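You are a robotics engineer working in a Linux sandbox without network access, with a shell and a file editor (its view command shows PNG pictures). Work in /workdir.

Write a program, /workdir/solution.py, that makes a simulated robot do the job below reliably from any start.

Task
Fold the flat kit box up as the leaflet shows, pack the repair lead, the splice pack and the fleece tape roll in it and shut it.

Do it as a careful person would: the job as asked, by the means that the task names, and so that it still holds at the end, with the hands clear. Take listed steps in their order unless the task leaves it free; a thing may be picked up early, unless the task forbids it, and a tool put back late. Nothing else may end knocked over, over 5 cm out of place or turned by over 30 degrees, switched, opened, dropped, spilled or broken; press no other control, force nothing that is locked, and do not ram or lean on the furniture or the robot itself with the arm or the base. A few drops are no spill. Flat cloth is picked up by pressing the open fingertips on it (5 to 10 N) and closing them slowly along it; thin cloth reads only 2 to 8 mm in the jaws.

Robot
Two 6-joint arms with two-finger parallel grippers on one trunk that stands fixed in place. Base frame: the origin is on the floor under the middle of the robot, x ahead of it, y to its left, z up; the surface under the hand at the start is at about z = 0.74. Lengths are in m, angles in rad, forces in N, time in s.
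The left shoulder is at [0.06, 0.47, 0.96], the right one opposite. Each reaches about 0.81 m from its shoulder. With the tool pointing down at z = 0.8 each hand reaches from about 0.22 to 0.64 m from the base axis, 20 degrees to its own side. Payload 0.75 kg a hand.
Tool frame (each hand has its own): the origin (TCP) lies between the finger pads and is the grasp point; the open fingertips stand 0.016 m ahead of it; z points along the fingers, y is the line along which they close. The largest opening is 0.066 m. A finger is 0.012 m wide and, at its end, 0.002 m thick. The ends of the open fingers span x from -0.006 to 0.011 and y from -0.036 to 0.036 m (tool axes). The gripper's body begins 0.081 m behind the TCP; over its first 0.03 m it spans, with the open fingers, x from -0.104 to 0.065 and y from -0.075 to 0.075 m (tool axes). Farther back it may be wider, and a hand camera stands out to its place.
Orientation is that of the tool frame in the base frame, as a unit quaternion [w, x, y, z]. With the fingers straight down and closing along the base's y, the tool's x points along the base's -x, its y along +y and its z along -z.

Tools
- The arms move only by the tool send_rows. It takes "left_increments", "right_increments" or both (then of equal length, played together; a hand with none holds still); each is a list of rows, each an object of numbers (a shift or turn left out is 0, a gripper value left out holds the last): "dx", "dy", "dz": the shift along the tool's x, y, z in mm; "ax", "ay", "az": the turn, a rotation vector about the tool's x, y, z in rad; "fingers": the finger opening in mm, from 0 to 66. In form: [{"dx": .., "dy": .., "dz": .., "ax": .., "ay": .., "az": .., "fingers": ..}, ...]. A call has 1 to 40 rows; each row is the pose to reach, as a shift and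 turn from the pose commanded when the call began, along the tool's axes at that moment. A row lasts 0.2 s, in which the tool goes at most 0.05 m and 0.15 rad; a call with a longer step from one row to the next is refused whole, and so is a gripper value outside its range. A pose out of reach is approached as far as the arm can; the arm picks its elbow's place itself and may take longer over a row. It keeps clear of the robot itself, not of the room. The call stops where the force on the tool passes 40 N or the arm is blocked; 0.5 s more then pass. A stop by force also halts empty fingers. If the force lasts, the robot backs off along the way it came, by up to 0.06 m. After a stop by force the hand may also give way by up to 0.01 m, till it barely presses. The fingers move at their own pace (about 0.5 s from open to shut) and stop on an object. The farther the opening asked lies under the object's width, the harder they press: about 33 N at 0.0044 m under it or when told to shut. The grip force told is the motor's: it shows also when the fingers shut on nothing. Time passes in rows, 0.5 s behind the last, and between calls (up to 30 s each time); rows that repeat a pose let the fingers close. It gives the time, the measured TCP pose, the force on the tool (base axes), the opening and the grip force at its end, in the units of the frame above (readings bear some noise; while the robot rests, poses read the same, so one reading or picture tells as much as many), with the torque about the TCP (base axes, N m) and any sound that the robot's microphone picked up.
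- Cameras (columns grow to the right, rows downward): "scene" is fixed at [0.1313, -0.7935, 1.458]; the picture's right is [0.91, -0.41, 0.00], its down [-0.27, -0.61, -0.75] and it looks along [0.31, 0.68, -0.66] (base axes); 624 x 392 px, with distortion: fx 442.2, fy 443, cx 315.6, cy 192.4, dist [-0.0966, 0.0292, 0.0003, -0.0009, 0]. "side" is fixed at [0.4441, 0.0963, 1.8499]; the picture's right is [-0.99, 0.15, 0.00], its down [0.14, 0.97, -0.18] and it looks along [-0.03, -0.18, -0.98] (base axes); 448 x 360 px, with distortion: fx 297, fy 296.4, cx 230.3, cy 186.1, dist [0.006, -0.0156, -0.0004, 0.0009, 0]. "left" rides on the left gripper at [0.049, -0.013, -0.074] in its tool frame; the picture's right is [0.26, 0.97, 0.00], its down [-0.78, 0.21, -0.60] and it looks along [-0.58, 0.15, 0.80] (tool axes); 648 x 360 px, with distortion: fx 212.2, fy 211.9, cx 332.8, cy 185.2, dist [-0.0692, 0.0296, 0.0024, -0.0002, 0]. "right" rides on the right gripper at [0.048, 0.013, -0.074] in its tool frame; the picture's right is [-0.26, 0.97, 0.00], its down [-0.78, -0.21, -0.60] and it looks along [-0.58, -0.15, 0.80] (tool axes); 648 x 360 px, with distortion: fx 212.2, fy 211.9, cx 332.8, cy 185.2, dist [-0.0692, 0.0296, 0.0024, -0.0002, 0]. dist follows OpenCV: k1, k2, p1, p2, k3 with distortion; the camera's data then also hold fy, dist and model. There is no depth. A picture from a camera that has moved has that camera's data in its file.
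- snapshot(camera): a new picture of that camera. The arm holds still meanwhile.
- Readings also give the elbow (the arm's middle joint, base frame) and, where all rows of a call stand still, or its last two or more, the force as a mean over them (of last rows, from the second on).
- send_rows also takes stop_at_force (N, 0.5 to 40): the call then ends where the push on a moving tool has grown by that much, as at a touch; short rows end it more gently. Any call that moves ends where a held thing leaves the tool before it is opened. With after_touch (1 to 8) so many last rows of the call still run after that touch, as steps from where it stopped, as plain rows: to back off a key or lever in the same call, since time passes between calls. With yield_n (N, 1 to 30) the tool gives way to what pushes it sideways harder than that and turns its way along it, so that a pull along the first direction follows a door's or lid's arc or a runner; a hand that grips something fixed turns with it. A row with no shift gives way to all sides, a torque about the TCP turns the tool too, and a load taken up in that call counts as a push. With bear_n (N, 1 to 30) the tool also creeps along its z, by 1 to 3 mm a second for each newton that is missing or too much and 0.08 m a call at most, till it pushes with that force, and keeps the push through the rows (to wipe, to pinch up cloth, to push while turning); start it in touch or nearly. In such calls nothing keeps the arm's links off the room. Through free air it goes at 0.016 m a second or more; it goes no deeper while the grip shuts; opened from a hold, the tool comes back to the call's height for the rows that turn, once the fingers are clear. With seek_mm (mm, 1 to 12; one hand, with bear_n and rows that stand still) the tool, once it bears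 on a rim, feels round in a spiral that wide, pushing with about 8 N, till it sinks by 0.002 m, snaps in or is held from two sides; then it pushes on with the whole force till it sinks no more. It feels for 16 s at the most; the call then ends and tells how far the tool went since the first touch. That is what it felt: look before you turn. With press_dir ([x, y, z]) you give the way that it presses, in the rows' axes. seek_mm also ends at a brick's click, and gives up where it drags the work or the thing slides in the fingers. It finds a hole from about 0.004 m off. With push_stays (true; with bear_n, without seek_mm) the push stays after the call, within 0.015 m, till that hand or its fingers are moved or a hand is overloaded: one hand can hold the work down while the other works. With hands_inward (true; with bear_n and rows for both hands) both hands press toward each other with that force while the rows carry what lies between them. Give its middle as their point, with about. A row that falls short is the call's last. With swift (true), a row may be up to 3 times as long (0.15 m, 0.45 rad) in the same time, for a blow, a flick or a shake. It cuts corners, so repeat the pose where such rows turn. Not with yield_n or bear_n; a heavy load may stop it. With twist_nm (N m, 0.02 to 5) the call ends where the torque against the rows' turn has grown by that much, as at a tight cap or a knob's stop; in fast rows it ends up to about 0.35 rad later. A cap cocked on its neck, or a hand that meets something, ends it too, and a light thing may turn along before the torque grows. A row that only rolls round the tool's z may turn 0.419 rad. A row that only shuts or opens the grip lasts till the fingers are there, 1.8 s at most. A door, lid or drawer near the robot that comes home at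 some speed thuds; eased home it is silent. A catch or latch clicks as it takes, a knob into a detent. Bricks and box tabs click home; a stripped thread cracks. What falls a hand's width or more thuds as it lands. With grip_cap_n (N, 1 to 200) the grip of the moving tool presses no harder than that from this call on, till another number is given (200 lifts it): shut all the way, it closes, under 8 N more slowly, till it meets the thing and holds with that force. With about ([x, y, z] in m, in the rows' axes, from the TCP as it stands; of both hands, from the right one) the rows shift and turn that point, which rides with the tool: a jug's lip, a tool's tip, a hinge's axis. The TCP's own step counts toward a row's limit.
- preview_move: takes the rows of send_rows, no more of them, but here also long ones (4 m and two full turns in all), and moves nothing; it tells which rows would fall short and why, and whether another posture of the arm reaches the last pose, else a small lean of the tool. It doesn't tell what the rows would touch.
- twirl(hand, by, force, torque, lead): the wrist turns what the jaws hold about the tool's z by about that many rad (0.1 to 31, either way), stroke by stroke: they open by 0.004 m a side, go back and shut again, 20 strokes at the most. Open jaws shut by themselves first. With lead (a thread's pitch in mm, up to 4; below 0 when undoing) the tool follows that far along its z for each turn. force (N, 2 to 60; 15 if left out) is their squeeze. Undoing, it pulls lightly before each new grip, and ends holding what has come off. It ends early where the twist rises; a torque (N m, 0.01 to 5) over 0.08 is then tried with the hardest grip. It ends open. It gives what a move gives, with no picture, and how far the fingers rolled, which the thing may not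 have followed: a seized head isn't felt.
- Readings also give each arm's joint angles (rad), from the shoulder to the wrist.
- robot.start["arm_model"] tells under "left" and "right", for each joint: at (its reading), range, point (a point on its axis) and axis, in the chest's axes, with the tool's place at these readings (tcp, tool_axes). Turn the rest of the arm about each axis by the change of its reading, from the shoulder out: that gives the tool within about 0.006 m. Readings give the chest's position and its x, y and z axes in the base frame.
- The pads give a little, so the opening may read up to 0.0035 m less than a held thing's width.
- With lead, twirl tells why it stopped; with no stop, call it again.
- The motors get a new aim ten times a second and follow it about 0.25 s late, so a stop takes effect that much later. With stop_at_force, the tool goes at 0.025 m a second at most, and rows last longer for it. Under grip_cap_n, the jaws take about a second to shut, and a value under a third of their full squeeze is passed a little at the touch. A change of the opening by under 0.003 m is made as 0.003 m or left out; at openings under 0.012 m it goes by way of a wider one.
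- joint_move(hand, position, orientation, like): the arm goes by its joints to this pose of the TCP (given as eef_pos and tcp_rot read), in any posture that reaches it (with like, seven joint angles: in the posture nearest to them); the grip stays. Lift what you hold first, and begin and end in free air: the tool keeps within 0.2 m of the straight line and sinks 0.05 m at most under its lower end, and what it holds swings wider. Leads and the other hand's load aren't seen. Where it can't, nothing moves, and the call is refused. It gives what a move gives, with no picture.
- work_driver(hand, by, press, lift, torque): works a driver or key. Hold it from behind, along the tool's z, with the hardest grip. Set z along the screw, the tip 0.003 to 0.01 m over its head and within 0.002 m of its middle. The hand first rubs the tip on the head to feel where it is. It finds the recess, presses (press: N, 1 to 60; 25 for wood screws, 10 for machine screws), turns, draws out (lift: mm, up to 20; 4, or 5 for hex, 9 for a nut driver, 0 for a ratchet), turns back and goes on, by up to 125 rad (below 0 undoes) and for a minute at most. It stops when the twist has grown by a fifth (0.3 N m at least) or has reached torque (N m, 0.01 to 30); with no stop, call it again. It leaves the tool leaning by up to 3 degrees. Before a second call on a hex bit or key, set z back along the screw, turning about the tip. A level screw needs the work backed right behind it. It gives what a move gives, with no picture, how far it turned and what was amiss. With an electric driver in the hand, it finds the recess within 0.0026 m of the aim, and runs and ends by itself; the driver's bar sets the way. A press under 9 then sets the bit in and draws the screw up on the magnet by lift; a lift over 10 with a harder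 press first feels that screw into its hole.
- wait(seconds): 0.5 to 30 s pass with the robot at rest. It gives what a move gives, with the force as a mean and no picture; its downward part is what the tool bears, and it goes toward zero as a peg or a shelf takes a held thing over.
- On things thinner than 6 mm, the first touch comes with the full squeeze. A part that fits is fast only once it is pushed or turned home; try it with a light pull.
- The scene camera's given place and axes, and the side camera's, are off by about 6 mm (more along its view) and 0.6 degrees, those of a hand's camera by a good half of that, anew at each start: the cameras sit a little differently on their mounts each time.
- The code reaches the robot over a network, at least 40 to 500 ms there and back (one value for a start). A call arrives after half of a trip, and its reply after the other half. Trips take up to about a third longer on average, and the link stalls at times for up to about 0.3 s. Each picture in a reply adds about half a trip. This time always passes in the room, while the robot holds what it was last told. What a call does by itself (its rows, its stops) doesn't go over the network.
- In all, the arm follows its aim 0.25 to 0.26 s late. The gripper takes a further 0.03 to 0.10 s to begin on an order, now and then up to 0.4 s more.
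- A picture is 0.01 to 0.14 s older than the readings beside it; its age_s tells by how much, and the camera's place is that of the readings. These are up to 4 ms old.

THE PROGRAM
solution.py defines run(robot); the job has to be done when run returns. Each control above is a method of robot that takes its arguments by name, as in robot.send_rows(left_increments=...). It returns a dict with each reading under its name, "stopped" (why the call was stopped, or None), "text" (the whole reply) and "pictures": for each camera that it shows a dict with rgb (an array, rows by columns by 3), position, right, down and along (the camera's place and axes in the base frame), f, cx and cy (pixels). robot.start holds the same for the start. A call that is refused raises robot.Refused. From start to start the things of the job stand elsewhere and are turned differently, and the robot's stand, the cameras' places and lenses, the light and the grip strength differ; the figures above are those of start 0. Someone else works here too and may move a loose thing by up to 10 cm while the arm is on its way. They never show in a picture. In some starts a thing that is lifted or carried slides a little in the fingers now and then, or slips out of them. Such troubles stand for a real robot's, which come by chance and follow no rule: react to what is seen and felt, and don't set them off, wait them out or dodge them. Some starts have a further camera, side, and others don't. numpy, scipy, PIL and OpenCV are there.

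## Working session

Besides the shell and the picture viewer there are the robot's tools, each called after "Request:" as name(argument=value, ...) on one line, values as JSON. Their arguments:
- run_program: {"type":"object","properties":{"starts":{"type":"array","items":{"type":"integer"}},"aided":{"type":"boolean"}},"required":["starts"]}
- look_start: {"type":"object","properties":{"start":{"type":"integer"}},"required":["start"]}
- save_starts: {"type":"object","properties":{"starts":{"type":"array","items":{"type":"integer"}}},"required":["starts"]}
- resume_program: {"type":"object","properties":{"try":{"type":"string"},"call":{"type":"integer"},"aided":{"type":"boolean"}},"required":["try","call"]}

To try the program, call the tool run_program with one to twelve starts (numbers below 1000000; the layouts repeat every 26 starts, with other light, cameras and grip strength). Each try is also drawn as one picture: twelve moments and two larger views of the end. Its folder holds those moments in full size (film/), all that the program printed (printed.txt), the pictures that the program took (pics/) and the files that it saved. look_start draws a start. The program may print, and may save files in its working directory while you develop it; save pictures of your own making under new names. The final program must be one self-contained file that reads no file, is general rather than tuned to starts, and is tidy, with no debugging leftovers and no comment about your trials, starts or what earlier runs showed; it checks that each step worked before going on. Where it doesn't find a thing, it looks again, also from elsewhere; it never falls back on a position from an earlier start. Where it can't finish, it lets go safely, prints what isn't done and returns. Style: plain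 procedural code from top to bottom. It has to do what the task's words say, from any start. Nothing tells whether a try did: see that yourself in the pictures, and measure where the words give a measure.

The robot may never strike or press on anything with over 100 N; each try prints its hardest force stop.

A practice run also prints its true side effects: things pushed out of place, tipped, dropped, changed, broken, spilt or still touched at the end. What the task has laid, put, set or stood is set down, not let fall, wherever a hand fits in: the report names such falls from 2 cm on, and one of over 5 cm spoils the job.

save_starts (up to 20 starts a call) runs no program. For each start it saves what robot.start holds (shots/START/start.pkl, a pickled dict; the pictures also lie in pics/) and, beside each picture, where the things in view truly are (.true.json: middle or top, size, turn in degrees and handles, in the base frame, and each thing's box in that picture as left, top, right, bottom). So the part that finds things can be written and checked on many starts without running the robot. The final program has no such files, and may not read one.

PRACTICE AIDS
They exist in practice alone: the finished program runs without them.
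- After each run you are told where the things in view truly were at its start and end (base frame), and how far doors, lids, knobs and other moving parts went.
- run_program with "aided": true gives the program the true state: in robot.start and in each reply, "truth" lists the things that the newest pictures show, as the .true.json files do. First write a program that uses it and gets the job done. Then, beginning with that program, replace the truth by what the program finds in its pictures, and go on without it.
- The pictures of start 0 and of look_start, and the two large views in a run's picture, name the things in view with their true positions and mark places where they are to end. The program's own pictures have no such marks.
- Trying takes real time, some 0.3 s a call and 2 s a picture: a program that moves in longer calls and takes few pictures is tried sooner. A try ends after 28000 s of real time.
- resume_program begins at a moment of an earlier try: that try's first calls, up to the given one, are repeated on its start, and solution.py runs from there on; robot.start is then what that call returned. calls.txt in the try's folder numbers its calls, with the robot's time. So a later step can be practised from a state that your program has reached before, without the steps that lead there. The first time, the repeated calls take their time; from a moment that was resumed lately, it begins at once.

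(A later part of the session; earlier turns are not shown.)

```bash
cd /workdir; ls src; wc -l src/*.py; cat b.sh
```

```text
cal.py
dev.py
e1.py
e10.py
e11.py
e12.py
e13.py
e14.py
e15.py
e16.py
e17.py
e18.py
e19.py
e2.py
e20.py
e21.py
e22.py
e23.py
e24.py
e25.py
e3.py
e4.py
e5.py
e6.py
e7.py
e8.py
e9.py
fold.py
fold_old.py
fold_sweep.py
geo.py
lib0.py
mot.py
mot0.py
trk.py
vis0.py
  182 src/cal.py
   92 src/dev.py
   16 src/e1.py
   10 src/e10.py
   13 src/e11.py
   10 src/e12.py
   13 src/e13.py
   13 src/e14.py
   10 src/e15.py
   22 src/e16.py
   25 src/e17.py
   22 src/e18.py
   11 src/e19.py
   28 src/e2.py
   23 src/e20.py
   15 src/e21.py
   25 src/e22.py
    7 src/e23.py
    6 src/e24.py
    5 src/e25.py
   15 src/e3.py
   23 src/e4.py
   28 src/e5.py
   35 src/e6.py
   28 src/e7.py
    9 src/e8.py
   15 src/e9.py
  293 src/fold.py
  243 src/fold_old.py
  251 src/fold_sweep.py
  111 src/geo.py
   71 src/lib0.py
  183 src/mot.py
   76 src/mot0.py
  161 src/trk.py
   44 src/vis0.py
 2134 total
#!/bin/bash
cd /workdir; cat src/geo.py src/cal.py src/mot.py src/trk.py src/fold.py src/dev.py "$@" > solution.py; python3 -m py_compile solution.py
```

```bash
cd /workdir; cat src/geo.py src/mot.py
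```

```text
import pickle, time
import re
import cv2
import numpy as np
from scipy import ndimage as ndi
from scipy.spatial.transform import Rotation as Rot

HANDS = ('left', 'right')
SIGN = {'left': -1.0, 'right': 1.0}
SHOULDER = {'left': np.array([0.06, 0.47, 0.96]), 'right': np.array([0.06, -0.47, 0.96])}
TABLE = 0.74
CARD = 0.003
W = {}
LOG = []
np.set_printoptions(suppress=True, linewidth=200, precision=2)


def vec(*a):
    return np.array(a, float)


def unit(v):
    return np.asarray(v, float) / np.linalg.norm(v)


def rv(v):
    return cv2.Rodrigues(np.asarray(v, float))[0]


def rx(a):
    return rv([a, 0, 0])


def ry(a):
    return rv([0, a, 0])


def rz(a):
    return rv([0, 0, a])


def rotvec(R):
    return Rot.from_matrix(R).as_rotvec()


def fk(h, q):
    s = SIGN[h]
    upper = rz(s * q[0]) @ ry(q[1])
    fore = upper @ ry(q[2])
    wrist = fore @ rz(s * q[3]) @ ry(q[4])
    return SHOULDER[h] + upper @ [0.06, 0, 0.3] + fore[:, 2] * 0.3 + wrist[:, 2] * 0.1997, wrist @ rz(s * q[5])


def ik(h, p, R):
    s = SIGN[h]
    w = p - R[:, 2] * 0.1997 - SHOULDER[h]
    upper, knee = np.hypot(0.06, 0.3), np.arctan2(0.06, 0.3)
    heading = np.arctan2(w[1], w[0])
    bend = np.arccos(np.clip((w @ w - upper ** 2 - 0.09) / (0.6 * upper), -1, 1))
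    lean = np.arctan2(np.hypot(w[0], w[1]), w[2]) - np.arctan2(0.3 * np.sin(bend), upper + 0.3 * np.cos(bend))
    M = (rz(heading) @ ry(lean + bend)).T @ R
    return vec(s * heading, lean - knee, bend + knee, s * np.arctan2(M[1, 2], M[0, 2]),
               np.arccos(np.clip(M[2, 2], -1, 1)), s * np.arctan2(M[2, 1], -M[2, 0]))


def stretch(h, p, R):
    return np.linalg.norm(p - R[:, 2] * 0.1997 - SHOULDER[h])


def read(h, r=None):
    r = r or W['now']
    q = r[h + '_tcp_rot']
    return np.array(r[h + '_eef_pos']), Rot.from_quat([q[1], q[2], q[3], q[0]]).as_matrix()


def read_joints(h, r=None):
    return np.array((r or W['now'])[h + '_joint angles'])[[0, 1, 3, 4, 5, 6]]


def project(pic, q):
    z = np.maximum(q[..., 2], 1e-3)
    x, y = q[..., 0] / z, q[..., 1] / z
    k1, k2, p1, p2, k3 = pic['dist']
    r2 = np.minimum(x * x + y * y, 6)
    g = 1 + r2 * (k1 + r2 * (k2 + r2 * k3))
    return np.stack([pic['f'] * (x * g + 2 * p1 * x * y + p2 * (r2 + 2 * x * x)) + pic['cx'],
                     pic['fy'] * (y * g + p1 * (r2 + 2 * y * y) + 2 * p2 * x * y) + pic['cy']], -1)


def unproject(pic, uv):
    K = np.array([[pic['f'], 0, pic['cx']], [0, pic['fy'], pic['cy']], [0, 0, 1]])
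    xy = cv2.undistortPointsIter(np.reshape(uv, (-1, 1, 2)).astype(float), K, np.array(pic['dist'], float),
                                 None, None, (3, 30, 1e-9)).reshape(-1, 2)
    return np.c_[xy, np.ones(len(xy))]


def in_view(pic, q, uv, border=3):
    rows, cols = pic['rgb'].shape[:2]
    return ((q[..., 2] > 0.02) & (np.hypot(q[..., 0], q[..., 1]) < 2.3 * q[..., 2]) & (uv[..., 0] > border)
            & (uv[..., 0] < cols - 1 - border) & (uv[..., 1] > border) & (uv[..., 1] < rows - 1 - border))


def sample(image, uv):
    uv = uv.astype(np.float32)
    return cv2.remap(image, uv[..., 0], uv[..., 1], cv2.INTER_LINEAR, borderMode=cv2.BORDER_REPLICATE)


def jacobian(h, q):
    p, R = fk(h, q)
    moved = [fk(h, q + e * 1e-5) for e in np.eye(6)]
    return np.array([np.r_[p1 - p, rotvec(R1 @ R.T)] for p1, R1 in moved]).T * 1e5
TIP = vec(0.0035, 0, 0.016)
LAG = np.array([[4, 28, 10, 4, 6, 4], [-4, -12, -10, -4, -4, -4]]) / 1e3
UP = vec(0, 0, 1)
STIFFNESS = vec(200, 260, 280, 100, 100, 20)


def aim(z, x):
    z = unit(z)
    y = unit(np.cross(z, x))
    return np.c_[np.cross(y, z), y, z]


def send(paths, **options):
    """Plays the hands' poses; a stop because card gave way between the fingers only interrupts them."""
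    count = max(len(path) for path in paths.values())
    paths = {h: path + path[-1:] * (count - len(path)) for h, path in paths.items()}
    while any(paths.values()):
        args = {}
        for h, path in paths.items():
            p0, R0 = W['cmd'][h]
            rows = [np.r_[R0.T @ (p - p0) * 1e3, rotvec(R0.T @ R), np.clip(fingers, 0, 66)] for p, R, fingers in path[:40]]
            args[h + '_increments'] = [dict(zip(('dx', 'dy', 'dz', 'ax', 'ay', 'az', 'fingers'), map(float, row))) for row in rows]
            W['cmd'][h] = path[:40][-1][:2]
        r = W['now'] = W['robot'].send_rows(**args, **options)
        note_move(r, options)
        if not r['stopped'] and 'out of reach' not in r['text']:
            paths = {h: path[40:] for h, path in paths.items()}
            continue
        W['cmd'].update({h: read(h) for h in paths})
        gave = re.search(r'row (\d+).*left the tool', r['stopped'] or '')
        if not gave or W['load']:
            for h in paths:
                W['push'][h], W['aim'][h] = np.zeros(3), (*tip(h), W['aim'][h][2])
            return False
        for h, path in paths.items():
            rest = path[min(int(gave[1]), len(path) - 1):]
            paths[h] = [blend((*read(h), rest[0][2]), rest[0], t) for t in (0.35, 0.7)] + rest
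    return True


def tip(h):
    p, R = fk(h, bent(h, read_joints(h), W['cal'][h]))
    return p + R @ TIP, R


def motor_joints(h, p, R):
    q = ik(h, p - R @ TIP, R)
    return 2 * q - bent(h, q - W['cal'][h][:6], W['cal'][h]) - W['cal'][h][:6]


def blend(a, b, t):
    return a[0] + (b[0] - a[0]) * t, rv(rotvec(b[1] @ a[1].T) * t) @ a[1], a[2] + (b[2] - a[2]) * t


def between(a, b, step, turn):
    n = int(max(np.linalg.norm(b[0] - a[0]) / step, np.linalg.norm(rotvec(b[1] @ a[1].T)) / turn)) + 1
    return [blend(a, b, t) for t in np.arange(1, n + 1) / n]


def strain(h, q, force):
    """How far each joint's aim must lead for the fingertips to exert this force."""
    return jacobian(h, q).T @ np.r_[force, np.cross(fk(h, q)[1] @ TIP, force)] / STIFFNESS if force.any() else 0


def follow(routes, step=0.025, turn=0.1, push=None, **options):
    """Moves the fingertips through poses (place, axes, opening in mm), leading each joint by its friction."""
    paths, before = {}, {h: read_joints(h) for h in routes}
    for h, route in routes.items():
        path, last, sent = [], W['aim'][h], (*W['cmd'][h], W['aim'][h][2])
        q0 = motor_joints(h, *last[:2])
        q0 = q0 + strain(h, q0, W['push'][h])
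        W['push'][h] = (push or {}).get(h, W['push'][h])
        for goal in route:
            goal = (goal[0], last[1] if goal[1] is None else goal[1], last[2] if goal[2] is None else goal[2])
            for p, R, fingers in between(last, goal, step, turn):
                q = motor_joints(h, p, R)
                q = q + strain(h, q, W['push'][h])
                way = W['way'][h] = np.clip(W['way'][h] + (q - q0) / 0.002, -1, 1)
                lag = W['lag'][h]
                pose = (*fk(h, q - (lag[0] * (1 - way) + lag[1] * (1 + way)) / 2), fingers)
                path += between(sent, pose, 0.048, 0.145)
                q0, sent = q, pose
            last = goal
        paths[h], W['aim'][h] = path, last
    done = send(paths, **options)
    W['moved'] = {h: read_joints(h) - before[h] for h in routes}
    return done


def learn_lag(h):
    """In free air, learns how far each joint trails its command; a gross gap means that the robot has reset the command."""
    seen = read_joints(h) - ik(h, *W['cmd'][h])
    lag, way = W['lag'][h], W['way'][h]
    sliding = (np.abs(way) > 0.99) & (W['moved'].get(h, 0) * way > 0.002)
    expected = np.where(sliding, np.where(way > 0, lag[1], lag[0]), np.clip(seen, lag[1], lag[0]))
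    if np.abs(seen - expected).max() > 0.035:
        note('resync %s' % ((seen - expected) * 1e3).round(), h)
        W['cmd'][h] = fk(h, read_joints(h) - expected)
        return
    for j in range(6):
        side = int(way[j] > 0)
        if sliding[j] or (seen[j] - lag[side, j]) * way[j] < 0:
            lag[side, j] += 0.8 * (np.clip(seen[j], LAG[side, j] - 0.025, LAG[side, j] + 0.025) - lag[side, j])


def miss_by(h):
    return tip(h)[0] - W['aim'][h][0]


def correct(h):
    """Makes the next move take up what the hand has missed in free air."""
    learn_lag(h)
    short = motor_joints(h, *W['aim'][h][:2]) - read_joints(h)
    W['way'][h] = np.where(np.abs(short) > 0.0015, np.sign(short), W['way'][h])


def move(h, p, R=None, fingers=None, **options):
    return follow({h: [(p, R, fingers)]}, **options)


def above(pose, mm):
    return (pose[0] + UP * mm / 1e3, *pose[1:])


def land(goals, heights=(26, 16, 8)):
    """Lowers the hands onto their goals in steps that each correct the last."""
    for height in heights:
        follow({h: [above(goal, height)] for h, goal in goals.items()})
        for h in goals:
            correct(h)
    return follow({h: [goal] for h, goal in goals.items()}, step=0.005)


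def snap(name):
    r = W['robot'].snapshot(camera=name)
    note_snap(name, r)
    return prepare(r['pictures'][name], name, W['now'])


def begin(robot):
    W['robot'], W['now'] = robot, robot.start
    W['cal'] = {n: np.zeros(14 if n in HANDS else 6) for n in dict.fromkeys((*HANDS, *robot.start.get('pictures', ())))}
    W['cmd'] = {h: read(h) for h in HANDS}
    W['aim'] = {h: (*tip(h), W['now'][h + '_grip_width'] * 1e3) for h in HANDS}
    W['push'] = {h: np.zeros(3) for h in HANDS}
    W['way'] = {h: np.zeros(6) for h in HANDS}
    W['lag'] = {h: LAG.copy() for h in HANDS}
    W['moved'] = {}
    W['fold'], W['load'] = dict.fromkeys(NAMES[1:], 0.0), None


def take_sides():
    lid_way = rz(W['box'][2])[:, 1]
    W['far'] = 1.0 if rz(W['box'][2])[0, 0] > 0 else -1.0
    return ('left', 'right') if lid_way[1] < 0 else ('right', 'left')


def way(a, b, z):
    return rz(W['box'][2]) @ vec(a * W['far'], b, z)


def at(a, b, z):
    """A place in mm from the middle of the box floor: a away from the robot, b toward the lid, z over the bench."""
    return way(a, b, z) / 1e3 + [W['box'][0], W['box'][1], TABLE]


def local(p):
    return rz(W['box'][2]).T @ (p - [W['box'][0], W['box'][1], TABLE]) * 1e3 * [W['far'], 1, 1]


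def tool(lean_a, lean_b, side):
    """Tool axes whose fingers point down, leaning by degrees toward +a and +b, the camera at bearing side (0: +a, 90: +b)."""
    t = np.radians([lean_a, lean_b, side])
    return aim(way(np.tan(t[0]), np.tan(t[1]), -1), way(np.cos(t[2]), np.sin(t[2]), 0))


def by_finger(p, R, toward, opening):
    """The pose that puts the tip of the finger on the side toward at p."""
    return p - R[:, 1] * np.sign(R[:, 1] @ toward) * opening / 2e3, R, opening


def bear(h, force):
    return follow({h: [W['aim'][h]]}, push={h: np.array(force, float)})
```

```bash
cd /workdir; cat src/fold.py
```

```text
def felt(h):
    return np.array(W['now'][h + '_wrist_force']), np.array(W['now'][h + '_moment']), W['now'][h + '_grasp_force']


def opening(h):
    return W['now'][h + '_grip_width'] * 1e3


def pause(seconds):
    W['now'] = W['robot'].wait(seconds=seconds)
    note_wait()


def end_of(h):
    """-1 for the hand at the box's front, +1 for the hand at its lid."""
    return -1 if h == W['front'] else 1


def other(h):
    return HANDS[h == HANDS[0]]


def rise(hands, height=90):
    routes = {h: [above(W['aim'][h], max(0, height - local(W['aim'][h][0])[2]))] for h in hands}
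    follow(routes, 0.04, push={h: np.zeros(3) for h in hands})
    for h in hands:
        learn_lag(h)


def travel(goals, height=110):
    """Lifts the hands, carries them across and lowers them to their goals."""
    routes = {}
    for h, goal in goals.items():
        routes[h] = [above(pose, max(0, height - local(pose[0])[2])) for pose in (W['aim'][h], goal)] + [goal]
    return follow(routes, 0.045, 0.14, push={h: np.zeros(3) for h in goals})


def lookout(h, b=0, apart=150):
    """A pose from which the hand's camera sees the box around b, and that leaves the other hand room there."""
    s = end_of(h)
    return at(0, b + s * apart, 150), tool(0, -s * 15, s * 90), 66


def look(hands, ranges={}):
    """Refits the box to new pictures; ranges gives the creases that have moved and the angles between which they lie."""
    pics = [snap(h) for h in hands]
    fit_box(pics, (), (20, 12, 7), ranges)
    for name, (low, high) in ranges.items():
        find_fold(pics, name, low, high)
    quality = fit_box(pics, ranges, (6, 4, 3))
    note_fit(quality, ranges)
    return quality


def survey(ranges={}, b=0):
    travel({h: lookout(h, b) for h in HANDS})
    return look(HANDS, ranges)


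def station():
    return vec(0.40, -W['station'] * SIGN[W['front']], np.round(W['box'][2] / np.pi) * np.pi)


def slide_box(front_rows=(-170, -20), lid_rows=(190, 330), half_width=70):
    """Slides the blank to its station under both hands' fingertips."""
    start, goal = W['box'].copy(), station()
    spots = {}
    for h in HANDS:
        rows = np.linspace(*(front_rows if h == W['front'] else lid_rows), 8)
        grid = np.array([(x, y, 3) for x in np.linspace(-half_width, half_width, 8) for y in rows]) / 1e3
        off = [np.linalg.norm((placed(box, grid)[:, :2] - [0.38, -0.2 * SIGN[h]]) * [2, 1], axis=1) for box in (start, goal)]
        spots[h] = grid[np.max(off, 0).argmin()]
    poses = {h: [(placed(box, spots[h]), rz(box[2] - start[2]) @ tool(0, 0, 90 * end_of(h)), 20)
                 for box in np.linspace(start, goal, 8)] for h in HANDS}
    travel({h: above(poses[h][0], 30) for h in HANDS})
    land({h: poses[h][0] for h in HANDS}, (16, 8))
    follow({h: poses[h][:1] for h in HANDS}, push={h: -UP * 9 for h in HANDS})
    offsets = {h: miss_by(h) for h in HANDS}
    follow({h: poses[h][1:] for h in HANDS}, step=0.015)
    follow({h: [(poses[h][-1][0] + (offsets[h] - miss_by(h)) * [1, 1, 0], None, None)] for h in HANDS}, step=0.005)
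    rise(HANDS)
    W['box'] = goal


def keep_station(side=0):
    """Slides the blank back where it has crept too far for work on that side."""
    for attempt in range(3):
        if np.abs((W['box'] - station() + [0.015 * side, 0, 0]) / [0.012 + 0.013 * abs(side), 0.02, 0.07]).max() < 1:
            return
        slide_box((-40, -20), (240, 260), 10)
        survey()


def jaws(crease, tilt, width, inset):
    """The pose with one fingertip on the card behind a crease, and the other toward its flap, raised by tilt degrees."""
    out, upright = way(*crease['out'], 0), tool(*crease['tool'])
    R = rv(np.cross(out, UP) * np.radians(tilt)) @ upright
    return by_finger(at(*crease['place'], 3 + 5 * abs(upright[2, 0])) - out * inset / 1e3, R, -out, width)


def feel_bench(h, crease, width, inset):
    """With the inner finger bearing on the card, tilts the hand till the outer one touches the bench."""
    axis, moments = np.cross(way(*crease['out'], 0), UP), []
    for tilt in np.r_[-0.5, -1, np.arange(-1.5, -5.1, -0.33)]:
        move(h, *jaws(crease, tilt, width, inset))
        moments.append(felt(h)[1] @ axis)
        if len(moments) > 2 and moments[-1] > np.median(moments[1:-1]) + 0.25:
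            break
    note('bench %.1f' % tilt, h)
    return tilt


def prise(h, name):
    """Clamps a flat flap between its edge and a fingertip that bears on the card behind its crease, and rocks it up."""
    crease, start = CREASES[name], np.radians(max(W['fold'][name], 0))
    length = crease['length']
    inset = 60 - length * np.cos(start)
    travel({h: above(jaws(crease, 1, 66, inset), 60), other(h): lookout(other(h), crease['place'][1], 300)}, 90)
    land({h: jaws(crease, 1, 66, inset)})
    bear(h, -UP * 20)
    first, slack = feel_bench(h, crease, 66, inset), 0
    for tilts in ([first] * 7, np.r_[np.linspace(first, 2, 4), np.linspace(4, 20, 8)], np.linspace(23, 40, 7)):
        widths = inset * np.cos(np.radians(tilts)) + np.sqrt(length ** 2 - (inset * np.sin(np.radians(tilts))) ** 2) + slack
        follow({h: [(*jaws(crease, tilt, width, inset)[:2], width - 14) for tilt, width in zip(tilts, widths)]},
               push={h: -UP * (20 if tilts[0] < 20 else 14)}, grip_cap_n=15)
        slack += opening(h) - widths[-1] - 1
        note('prise %.0f %.1f' % (tilts[-1], slack), h)
        if slack < -inset - 9:
            break
    follow({h: [jaws(crease, tilts[-1] * 0.8, width, inset) for width in np.linspace(opening(h), 66, 4)]}, push={h: -UP * 7})
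    rise([h], 70)


def press_home(h, normal, within=0.001):
    """Raises the push along a normal until the fingertips have got where they were sent."""
    for attempt in range(3):
        short = -miss_by(h) @ normal
        if short < within:
            return
        q = read_joints(h)
        give = (jacobian(h, q)[:3] @ strain(h, q, normal)) @ normal
        bear(h, W['push'][h] + normal * min(0.9 * short / give, 4))


def sweep(h, name, top):
    """Takes a raised flap's edge with the inside of one finger, and carries it over to the angle top."""
    crease, start = CREASES[name], W['fold'][name]
    out, length, (a, b) = way(*crease['out'], 0), crease['length'], crease['sweep']
    R = tool(*crease['lean'])

    def pose(angle, r, lower=0):
        c, s = np.cos(np.radians(angle)), np.sin(np.radians(angle))
        return by_finger(at(a, b, max(1.5 + r * s - 1.5 * c - lower, 0.5) + 5 * abs(R[2, 0])) + out * (r * c + 1.5 * s) / 1e3, R, out, 66)

    def normal(angle):
        return UP * np.cos(np.radians(angle)) - out * np.sin(np.radians(angle))
    first = pose(start, length, 15)
    clear = (first[0] + out * (0.008 + start / 1e4), R, 66)
    travel({h: above(clear, 45)}, 80)
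    land({h: clear}, (20, 9))
    if start < 55:
        follow({h: [first]}, step=0.004, push={h: -out * 8})
        follow({h: [pose(t, length, 12) for t in np.arange(start, 55, 6)]}, step=0.008, push={h: UP * 2 - out * 8})
        note('lift %s' % peek(other(h)), h)
    for low, high in ((55, 80), (80, 110), (110, 140), (140, 180)):
        angles = np.linspace(low, min(high, top), 5)[1:]
        if low < top and start < high:
            follow({h: [pose(t, length - 12) for t in angles]}, step=0.008, push={h: normal(angles.mean()) * 4})
    press_home(h, normal(top))
    note('top %s' % peek(other(h)), h)
    pause(10)
    back = [pose(t, length - 12) for t in np.arange(top - 15, top * 0.6 - 25, -15)]
    follow({h: back + [(back[-1][0] + out * 0.012, R, 66)]}, push={h: np.zeros(3)})
    rise([h], 70)


def crease_up(h, name, top, enough):
    """Bends a flap far over, so that it springs back to the angle wanted."""
    crease = CREASES[name]
    for attempt in range(10):
        if W['fold'][name] > enough:
            return True
        keep_station(crease['out'][0])
        if W['fold'][name] < 11:
            prise(h, name)
            most = 36
        else:
            travel({h: lookout(h, crease['hold'], 230)})
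            hold_down(other(h), 0, crease['hold'], 20)
            sweep(h, name, top)
            travel({h: lookout(h, crease['hold'], 230)}, 70)
            most = 110
        survey({name: (0, most)}, crease['view'])
    return False


def hold_down(h, a, b, force=18):
    """Presses the card onto the bench with both fingertips, leaning away from the other hand."""
    pose = at(a, b, 5.5), tool(0, -end_of(h) * 35, end_of(h) * 90), 60
    travel({h: above(pose, 60)})
    land({h: pose}, (16, 8))
    bear(h, -UP * force)


def fold_ear(h, s, top=140):
    """Sweeps an ear inward with the tip of the outer finger, low down so that the side wall stays as it is."""
    e = end_of(h)
    R = tool(0, -e * 35, e * 90)

    def pose(angle, z=13):
        t = np.radians(angle)
        return by_finger(at(s * (103 - 46 * np.sin(t) + 2 * np.cos(t)), e * (102 + 46 * np.cos(t) + 2 * np.sin(t)), z), R, way(s, 0, 0), 66)
    travel({h: pose(-25, 70)}, 80)
    land({h: pose(-25)}, (20, 10))
    follow({h: [pose(k) for k in np.arange(0, top + 1, 10)]}, step=0.01)
    pause(10)
    follow({h: [pose(k) for k in np.arange(top - 20, 40, -20)] + [pose(40), pose(40, 70)]}, step=0.02)
    note('ear %s' % peek(h), h)


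def right_side(h, s):
    """Nudges a side wall upright again."""
    e = end_of(h)

    def pose(a, z):
        return by_finger(at(s * a, e * 40, z), tool(0, -e * 30, e * 90), way(s, 0, 0), 66)
    travel({h: pose(126, 70)}, 80)
    land({h: pose(126, 30)}, (15,))
    follow({h: [pose(101, 30), pose(101, 30)]}, step=0.008, push={h: way(-s * 8, 0, 0)})
    note('side %s' % peek(h), h)
    follow({h: [pose(124, 30), pose(124, 70)]}, push={h: np.zeros(3)})


def grip_wall(h, s, b):
    """Takes a raised side wall between the fingers."""
    pose = at(s * 103, b, 24), tool(0, -end_of(h) * 30, end_of(h) * 90), 36
    travel({h: above(pose, 50)})
    land({h: pose}, (20, 8))
    follow({h: [(pose[0], None, 0)] * 4}, grip_cap_n=200)
    note('wall', h)
    return 1 < opening(h) < 5


def roll_point(front, bend, r):
    """Where (b, z) the inner wall's outer face lies r mm from its crease, with the front wall and the roll at these angles."""
    t = np.radians([front, front + min(bend, 90), front + bend])
    return vec(-101.5, 1.5) + vec(-np.cos(t) @ [48, 6.7, r] - 1.5 * np.sin(t[2]), np.sin(t) @ [48, 6.7, r] - 1.5 * np.cos(t[2]))


def pusher(point, lean, width, a=0):
    """The pose that puts the tip of the finger toward the lid at (b, z), the hand leaning to the front."""
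    return by_finger(at(a, *point), tool(0, lean, 180), way(0, 1, 0), width)


def raise_front(h):
    holder = other(h)
    travel({h: pusher((-222, 60), 40, 0, -10)}, 90)
    land({h: pusher((-218, 5), 40, 0, -10)}, (20, 10))
    grip_wall(holder, -1, 45)
    held = W['aim'][holder]
    follow({holder: [above(held, 42)]}, step=0.008)
    note('tilt %s' % peek(h), h)
    move(h, *pusher((-194, 5), 40, 0, -10), step=0.005)
    note('under %s' % peek(h), h)
    follow({h: [pusher((-192, 18), 40, 0, -10)], holder: [held]}, step=0.004, push={holder: -UP * 8})
    note('down %s' % peek(holder), h)
    for front in (25, 35, 45, 55, 65):
        move(h, *pusher(roll_point(front, 0, 45.5) + [6, -14], 42, 0), step=0.008)
        note('raise %s' % peek(holder), h)
    for front, r in ((76, 30), (84, 24), (91, 24)):
        move(h, *pusher(roll_point(front, 0, r), 42, 0), step=0.008, push={h: way(0, 3, 0)})
        note('raise %s' % peek(holder), h)


def roll_front(h):
    for bend, r, force in [(15, 24, 7), (30, 24, 8), (45, 24, 8), (60, 24, 8), (75, 25, 8), (90, 27, 8), (105, 29, 10), (120, 31, 10), (135, 33, 8), (150, 34, 6), (165, 34, 4), (180, 34, 3)]:
        point, t = roll_point(91, bend, r), np.radians(min(bend, 100))
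        lean = np.clip(np.degrees(np.arctan2(point[1] - 41, point[0] + 103)), -8, 42)
        width = (point[0] + 103) * np.cos(np.radians(lean)) + (point[1] - (41 if lean > -8 else 50)) * np.sin(np.radians(lean))
        width += max(0, 75 - bend) / 4
        p, R, _ = pusher(point, lean, width)
        follow({h: [(p, R, max(0, width - max(0, bend - 80) / 25))]}, step=0.004, push={h: way(0, max(force * np.cos(t), 6), -force * np.sin(t))}, grip_cap_n=200)
        note('roll %d %.0f %s' % (bend, width, peek(other(h))), h)


CREASES = {
    'near side': dict(out=(-1, 0), length=48.4, place=(-101.5, -50), tool=(0, 0, -90), sweep=(-101.5, -50), lean=(7, 28, -90), hold=-5, view=0),
    'far side': dict(out=(1, 0), length=48.4, place=(101.5, -60), tool=(0, 8, -90), sweep=(101.5, -50), lean=(-7, 28, -90), hold=-5, view=0),
    'near wing': dict(out=(-1, 0), length=40.3, place=(-97, 260), tool=(0, 0, 90), sweep=(-97, 250), lean=(7, -28, 90), hold=200, view=190),
    'far wing': dict(out=(1, 0), length=40.3, place=(97, 260), tool=(0, 0, 90), sweep=(97, 250), lean=(-7, -28, 90), hold=200, view=190),
    'flap': dict(out=(0, 1), length=42, place=(0, 342.7), tool=(0, 0, 180), sweep=(0, 342.7), lean=(0, -18, 180), hold=225, view=240)}
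```

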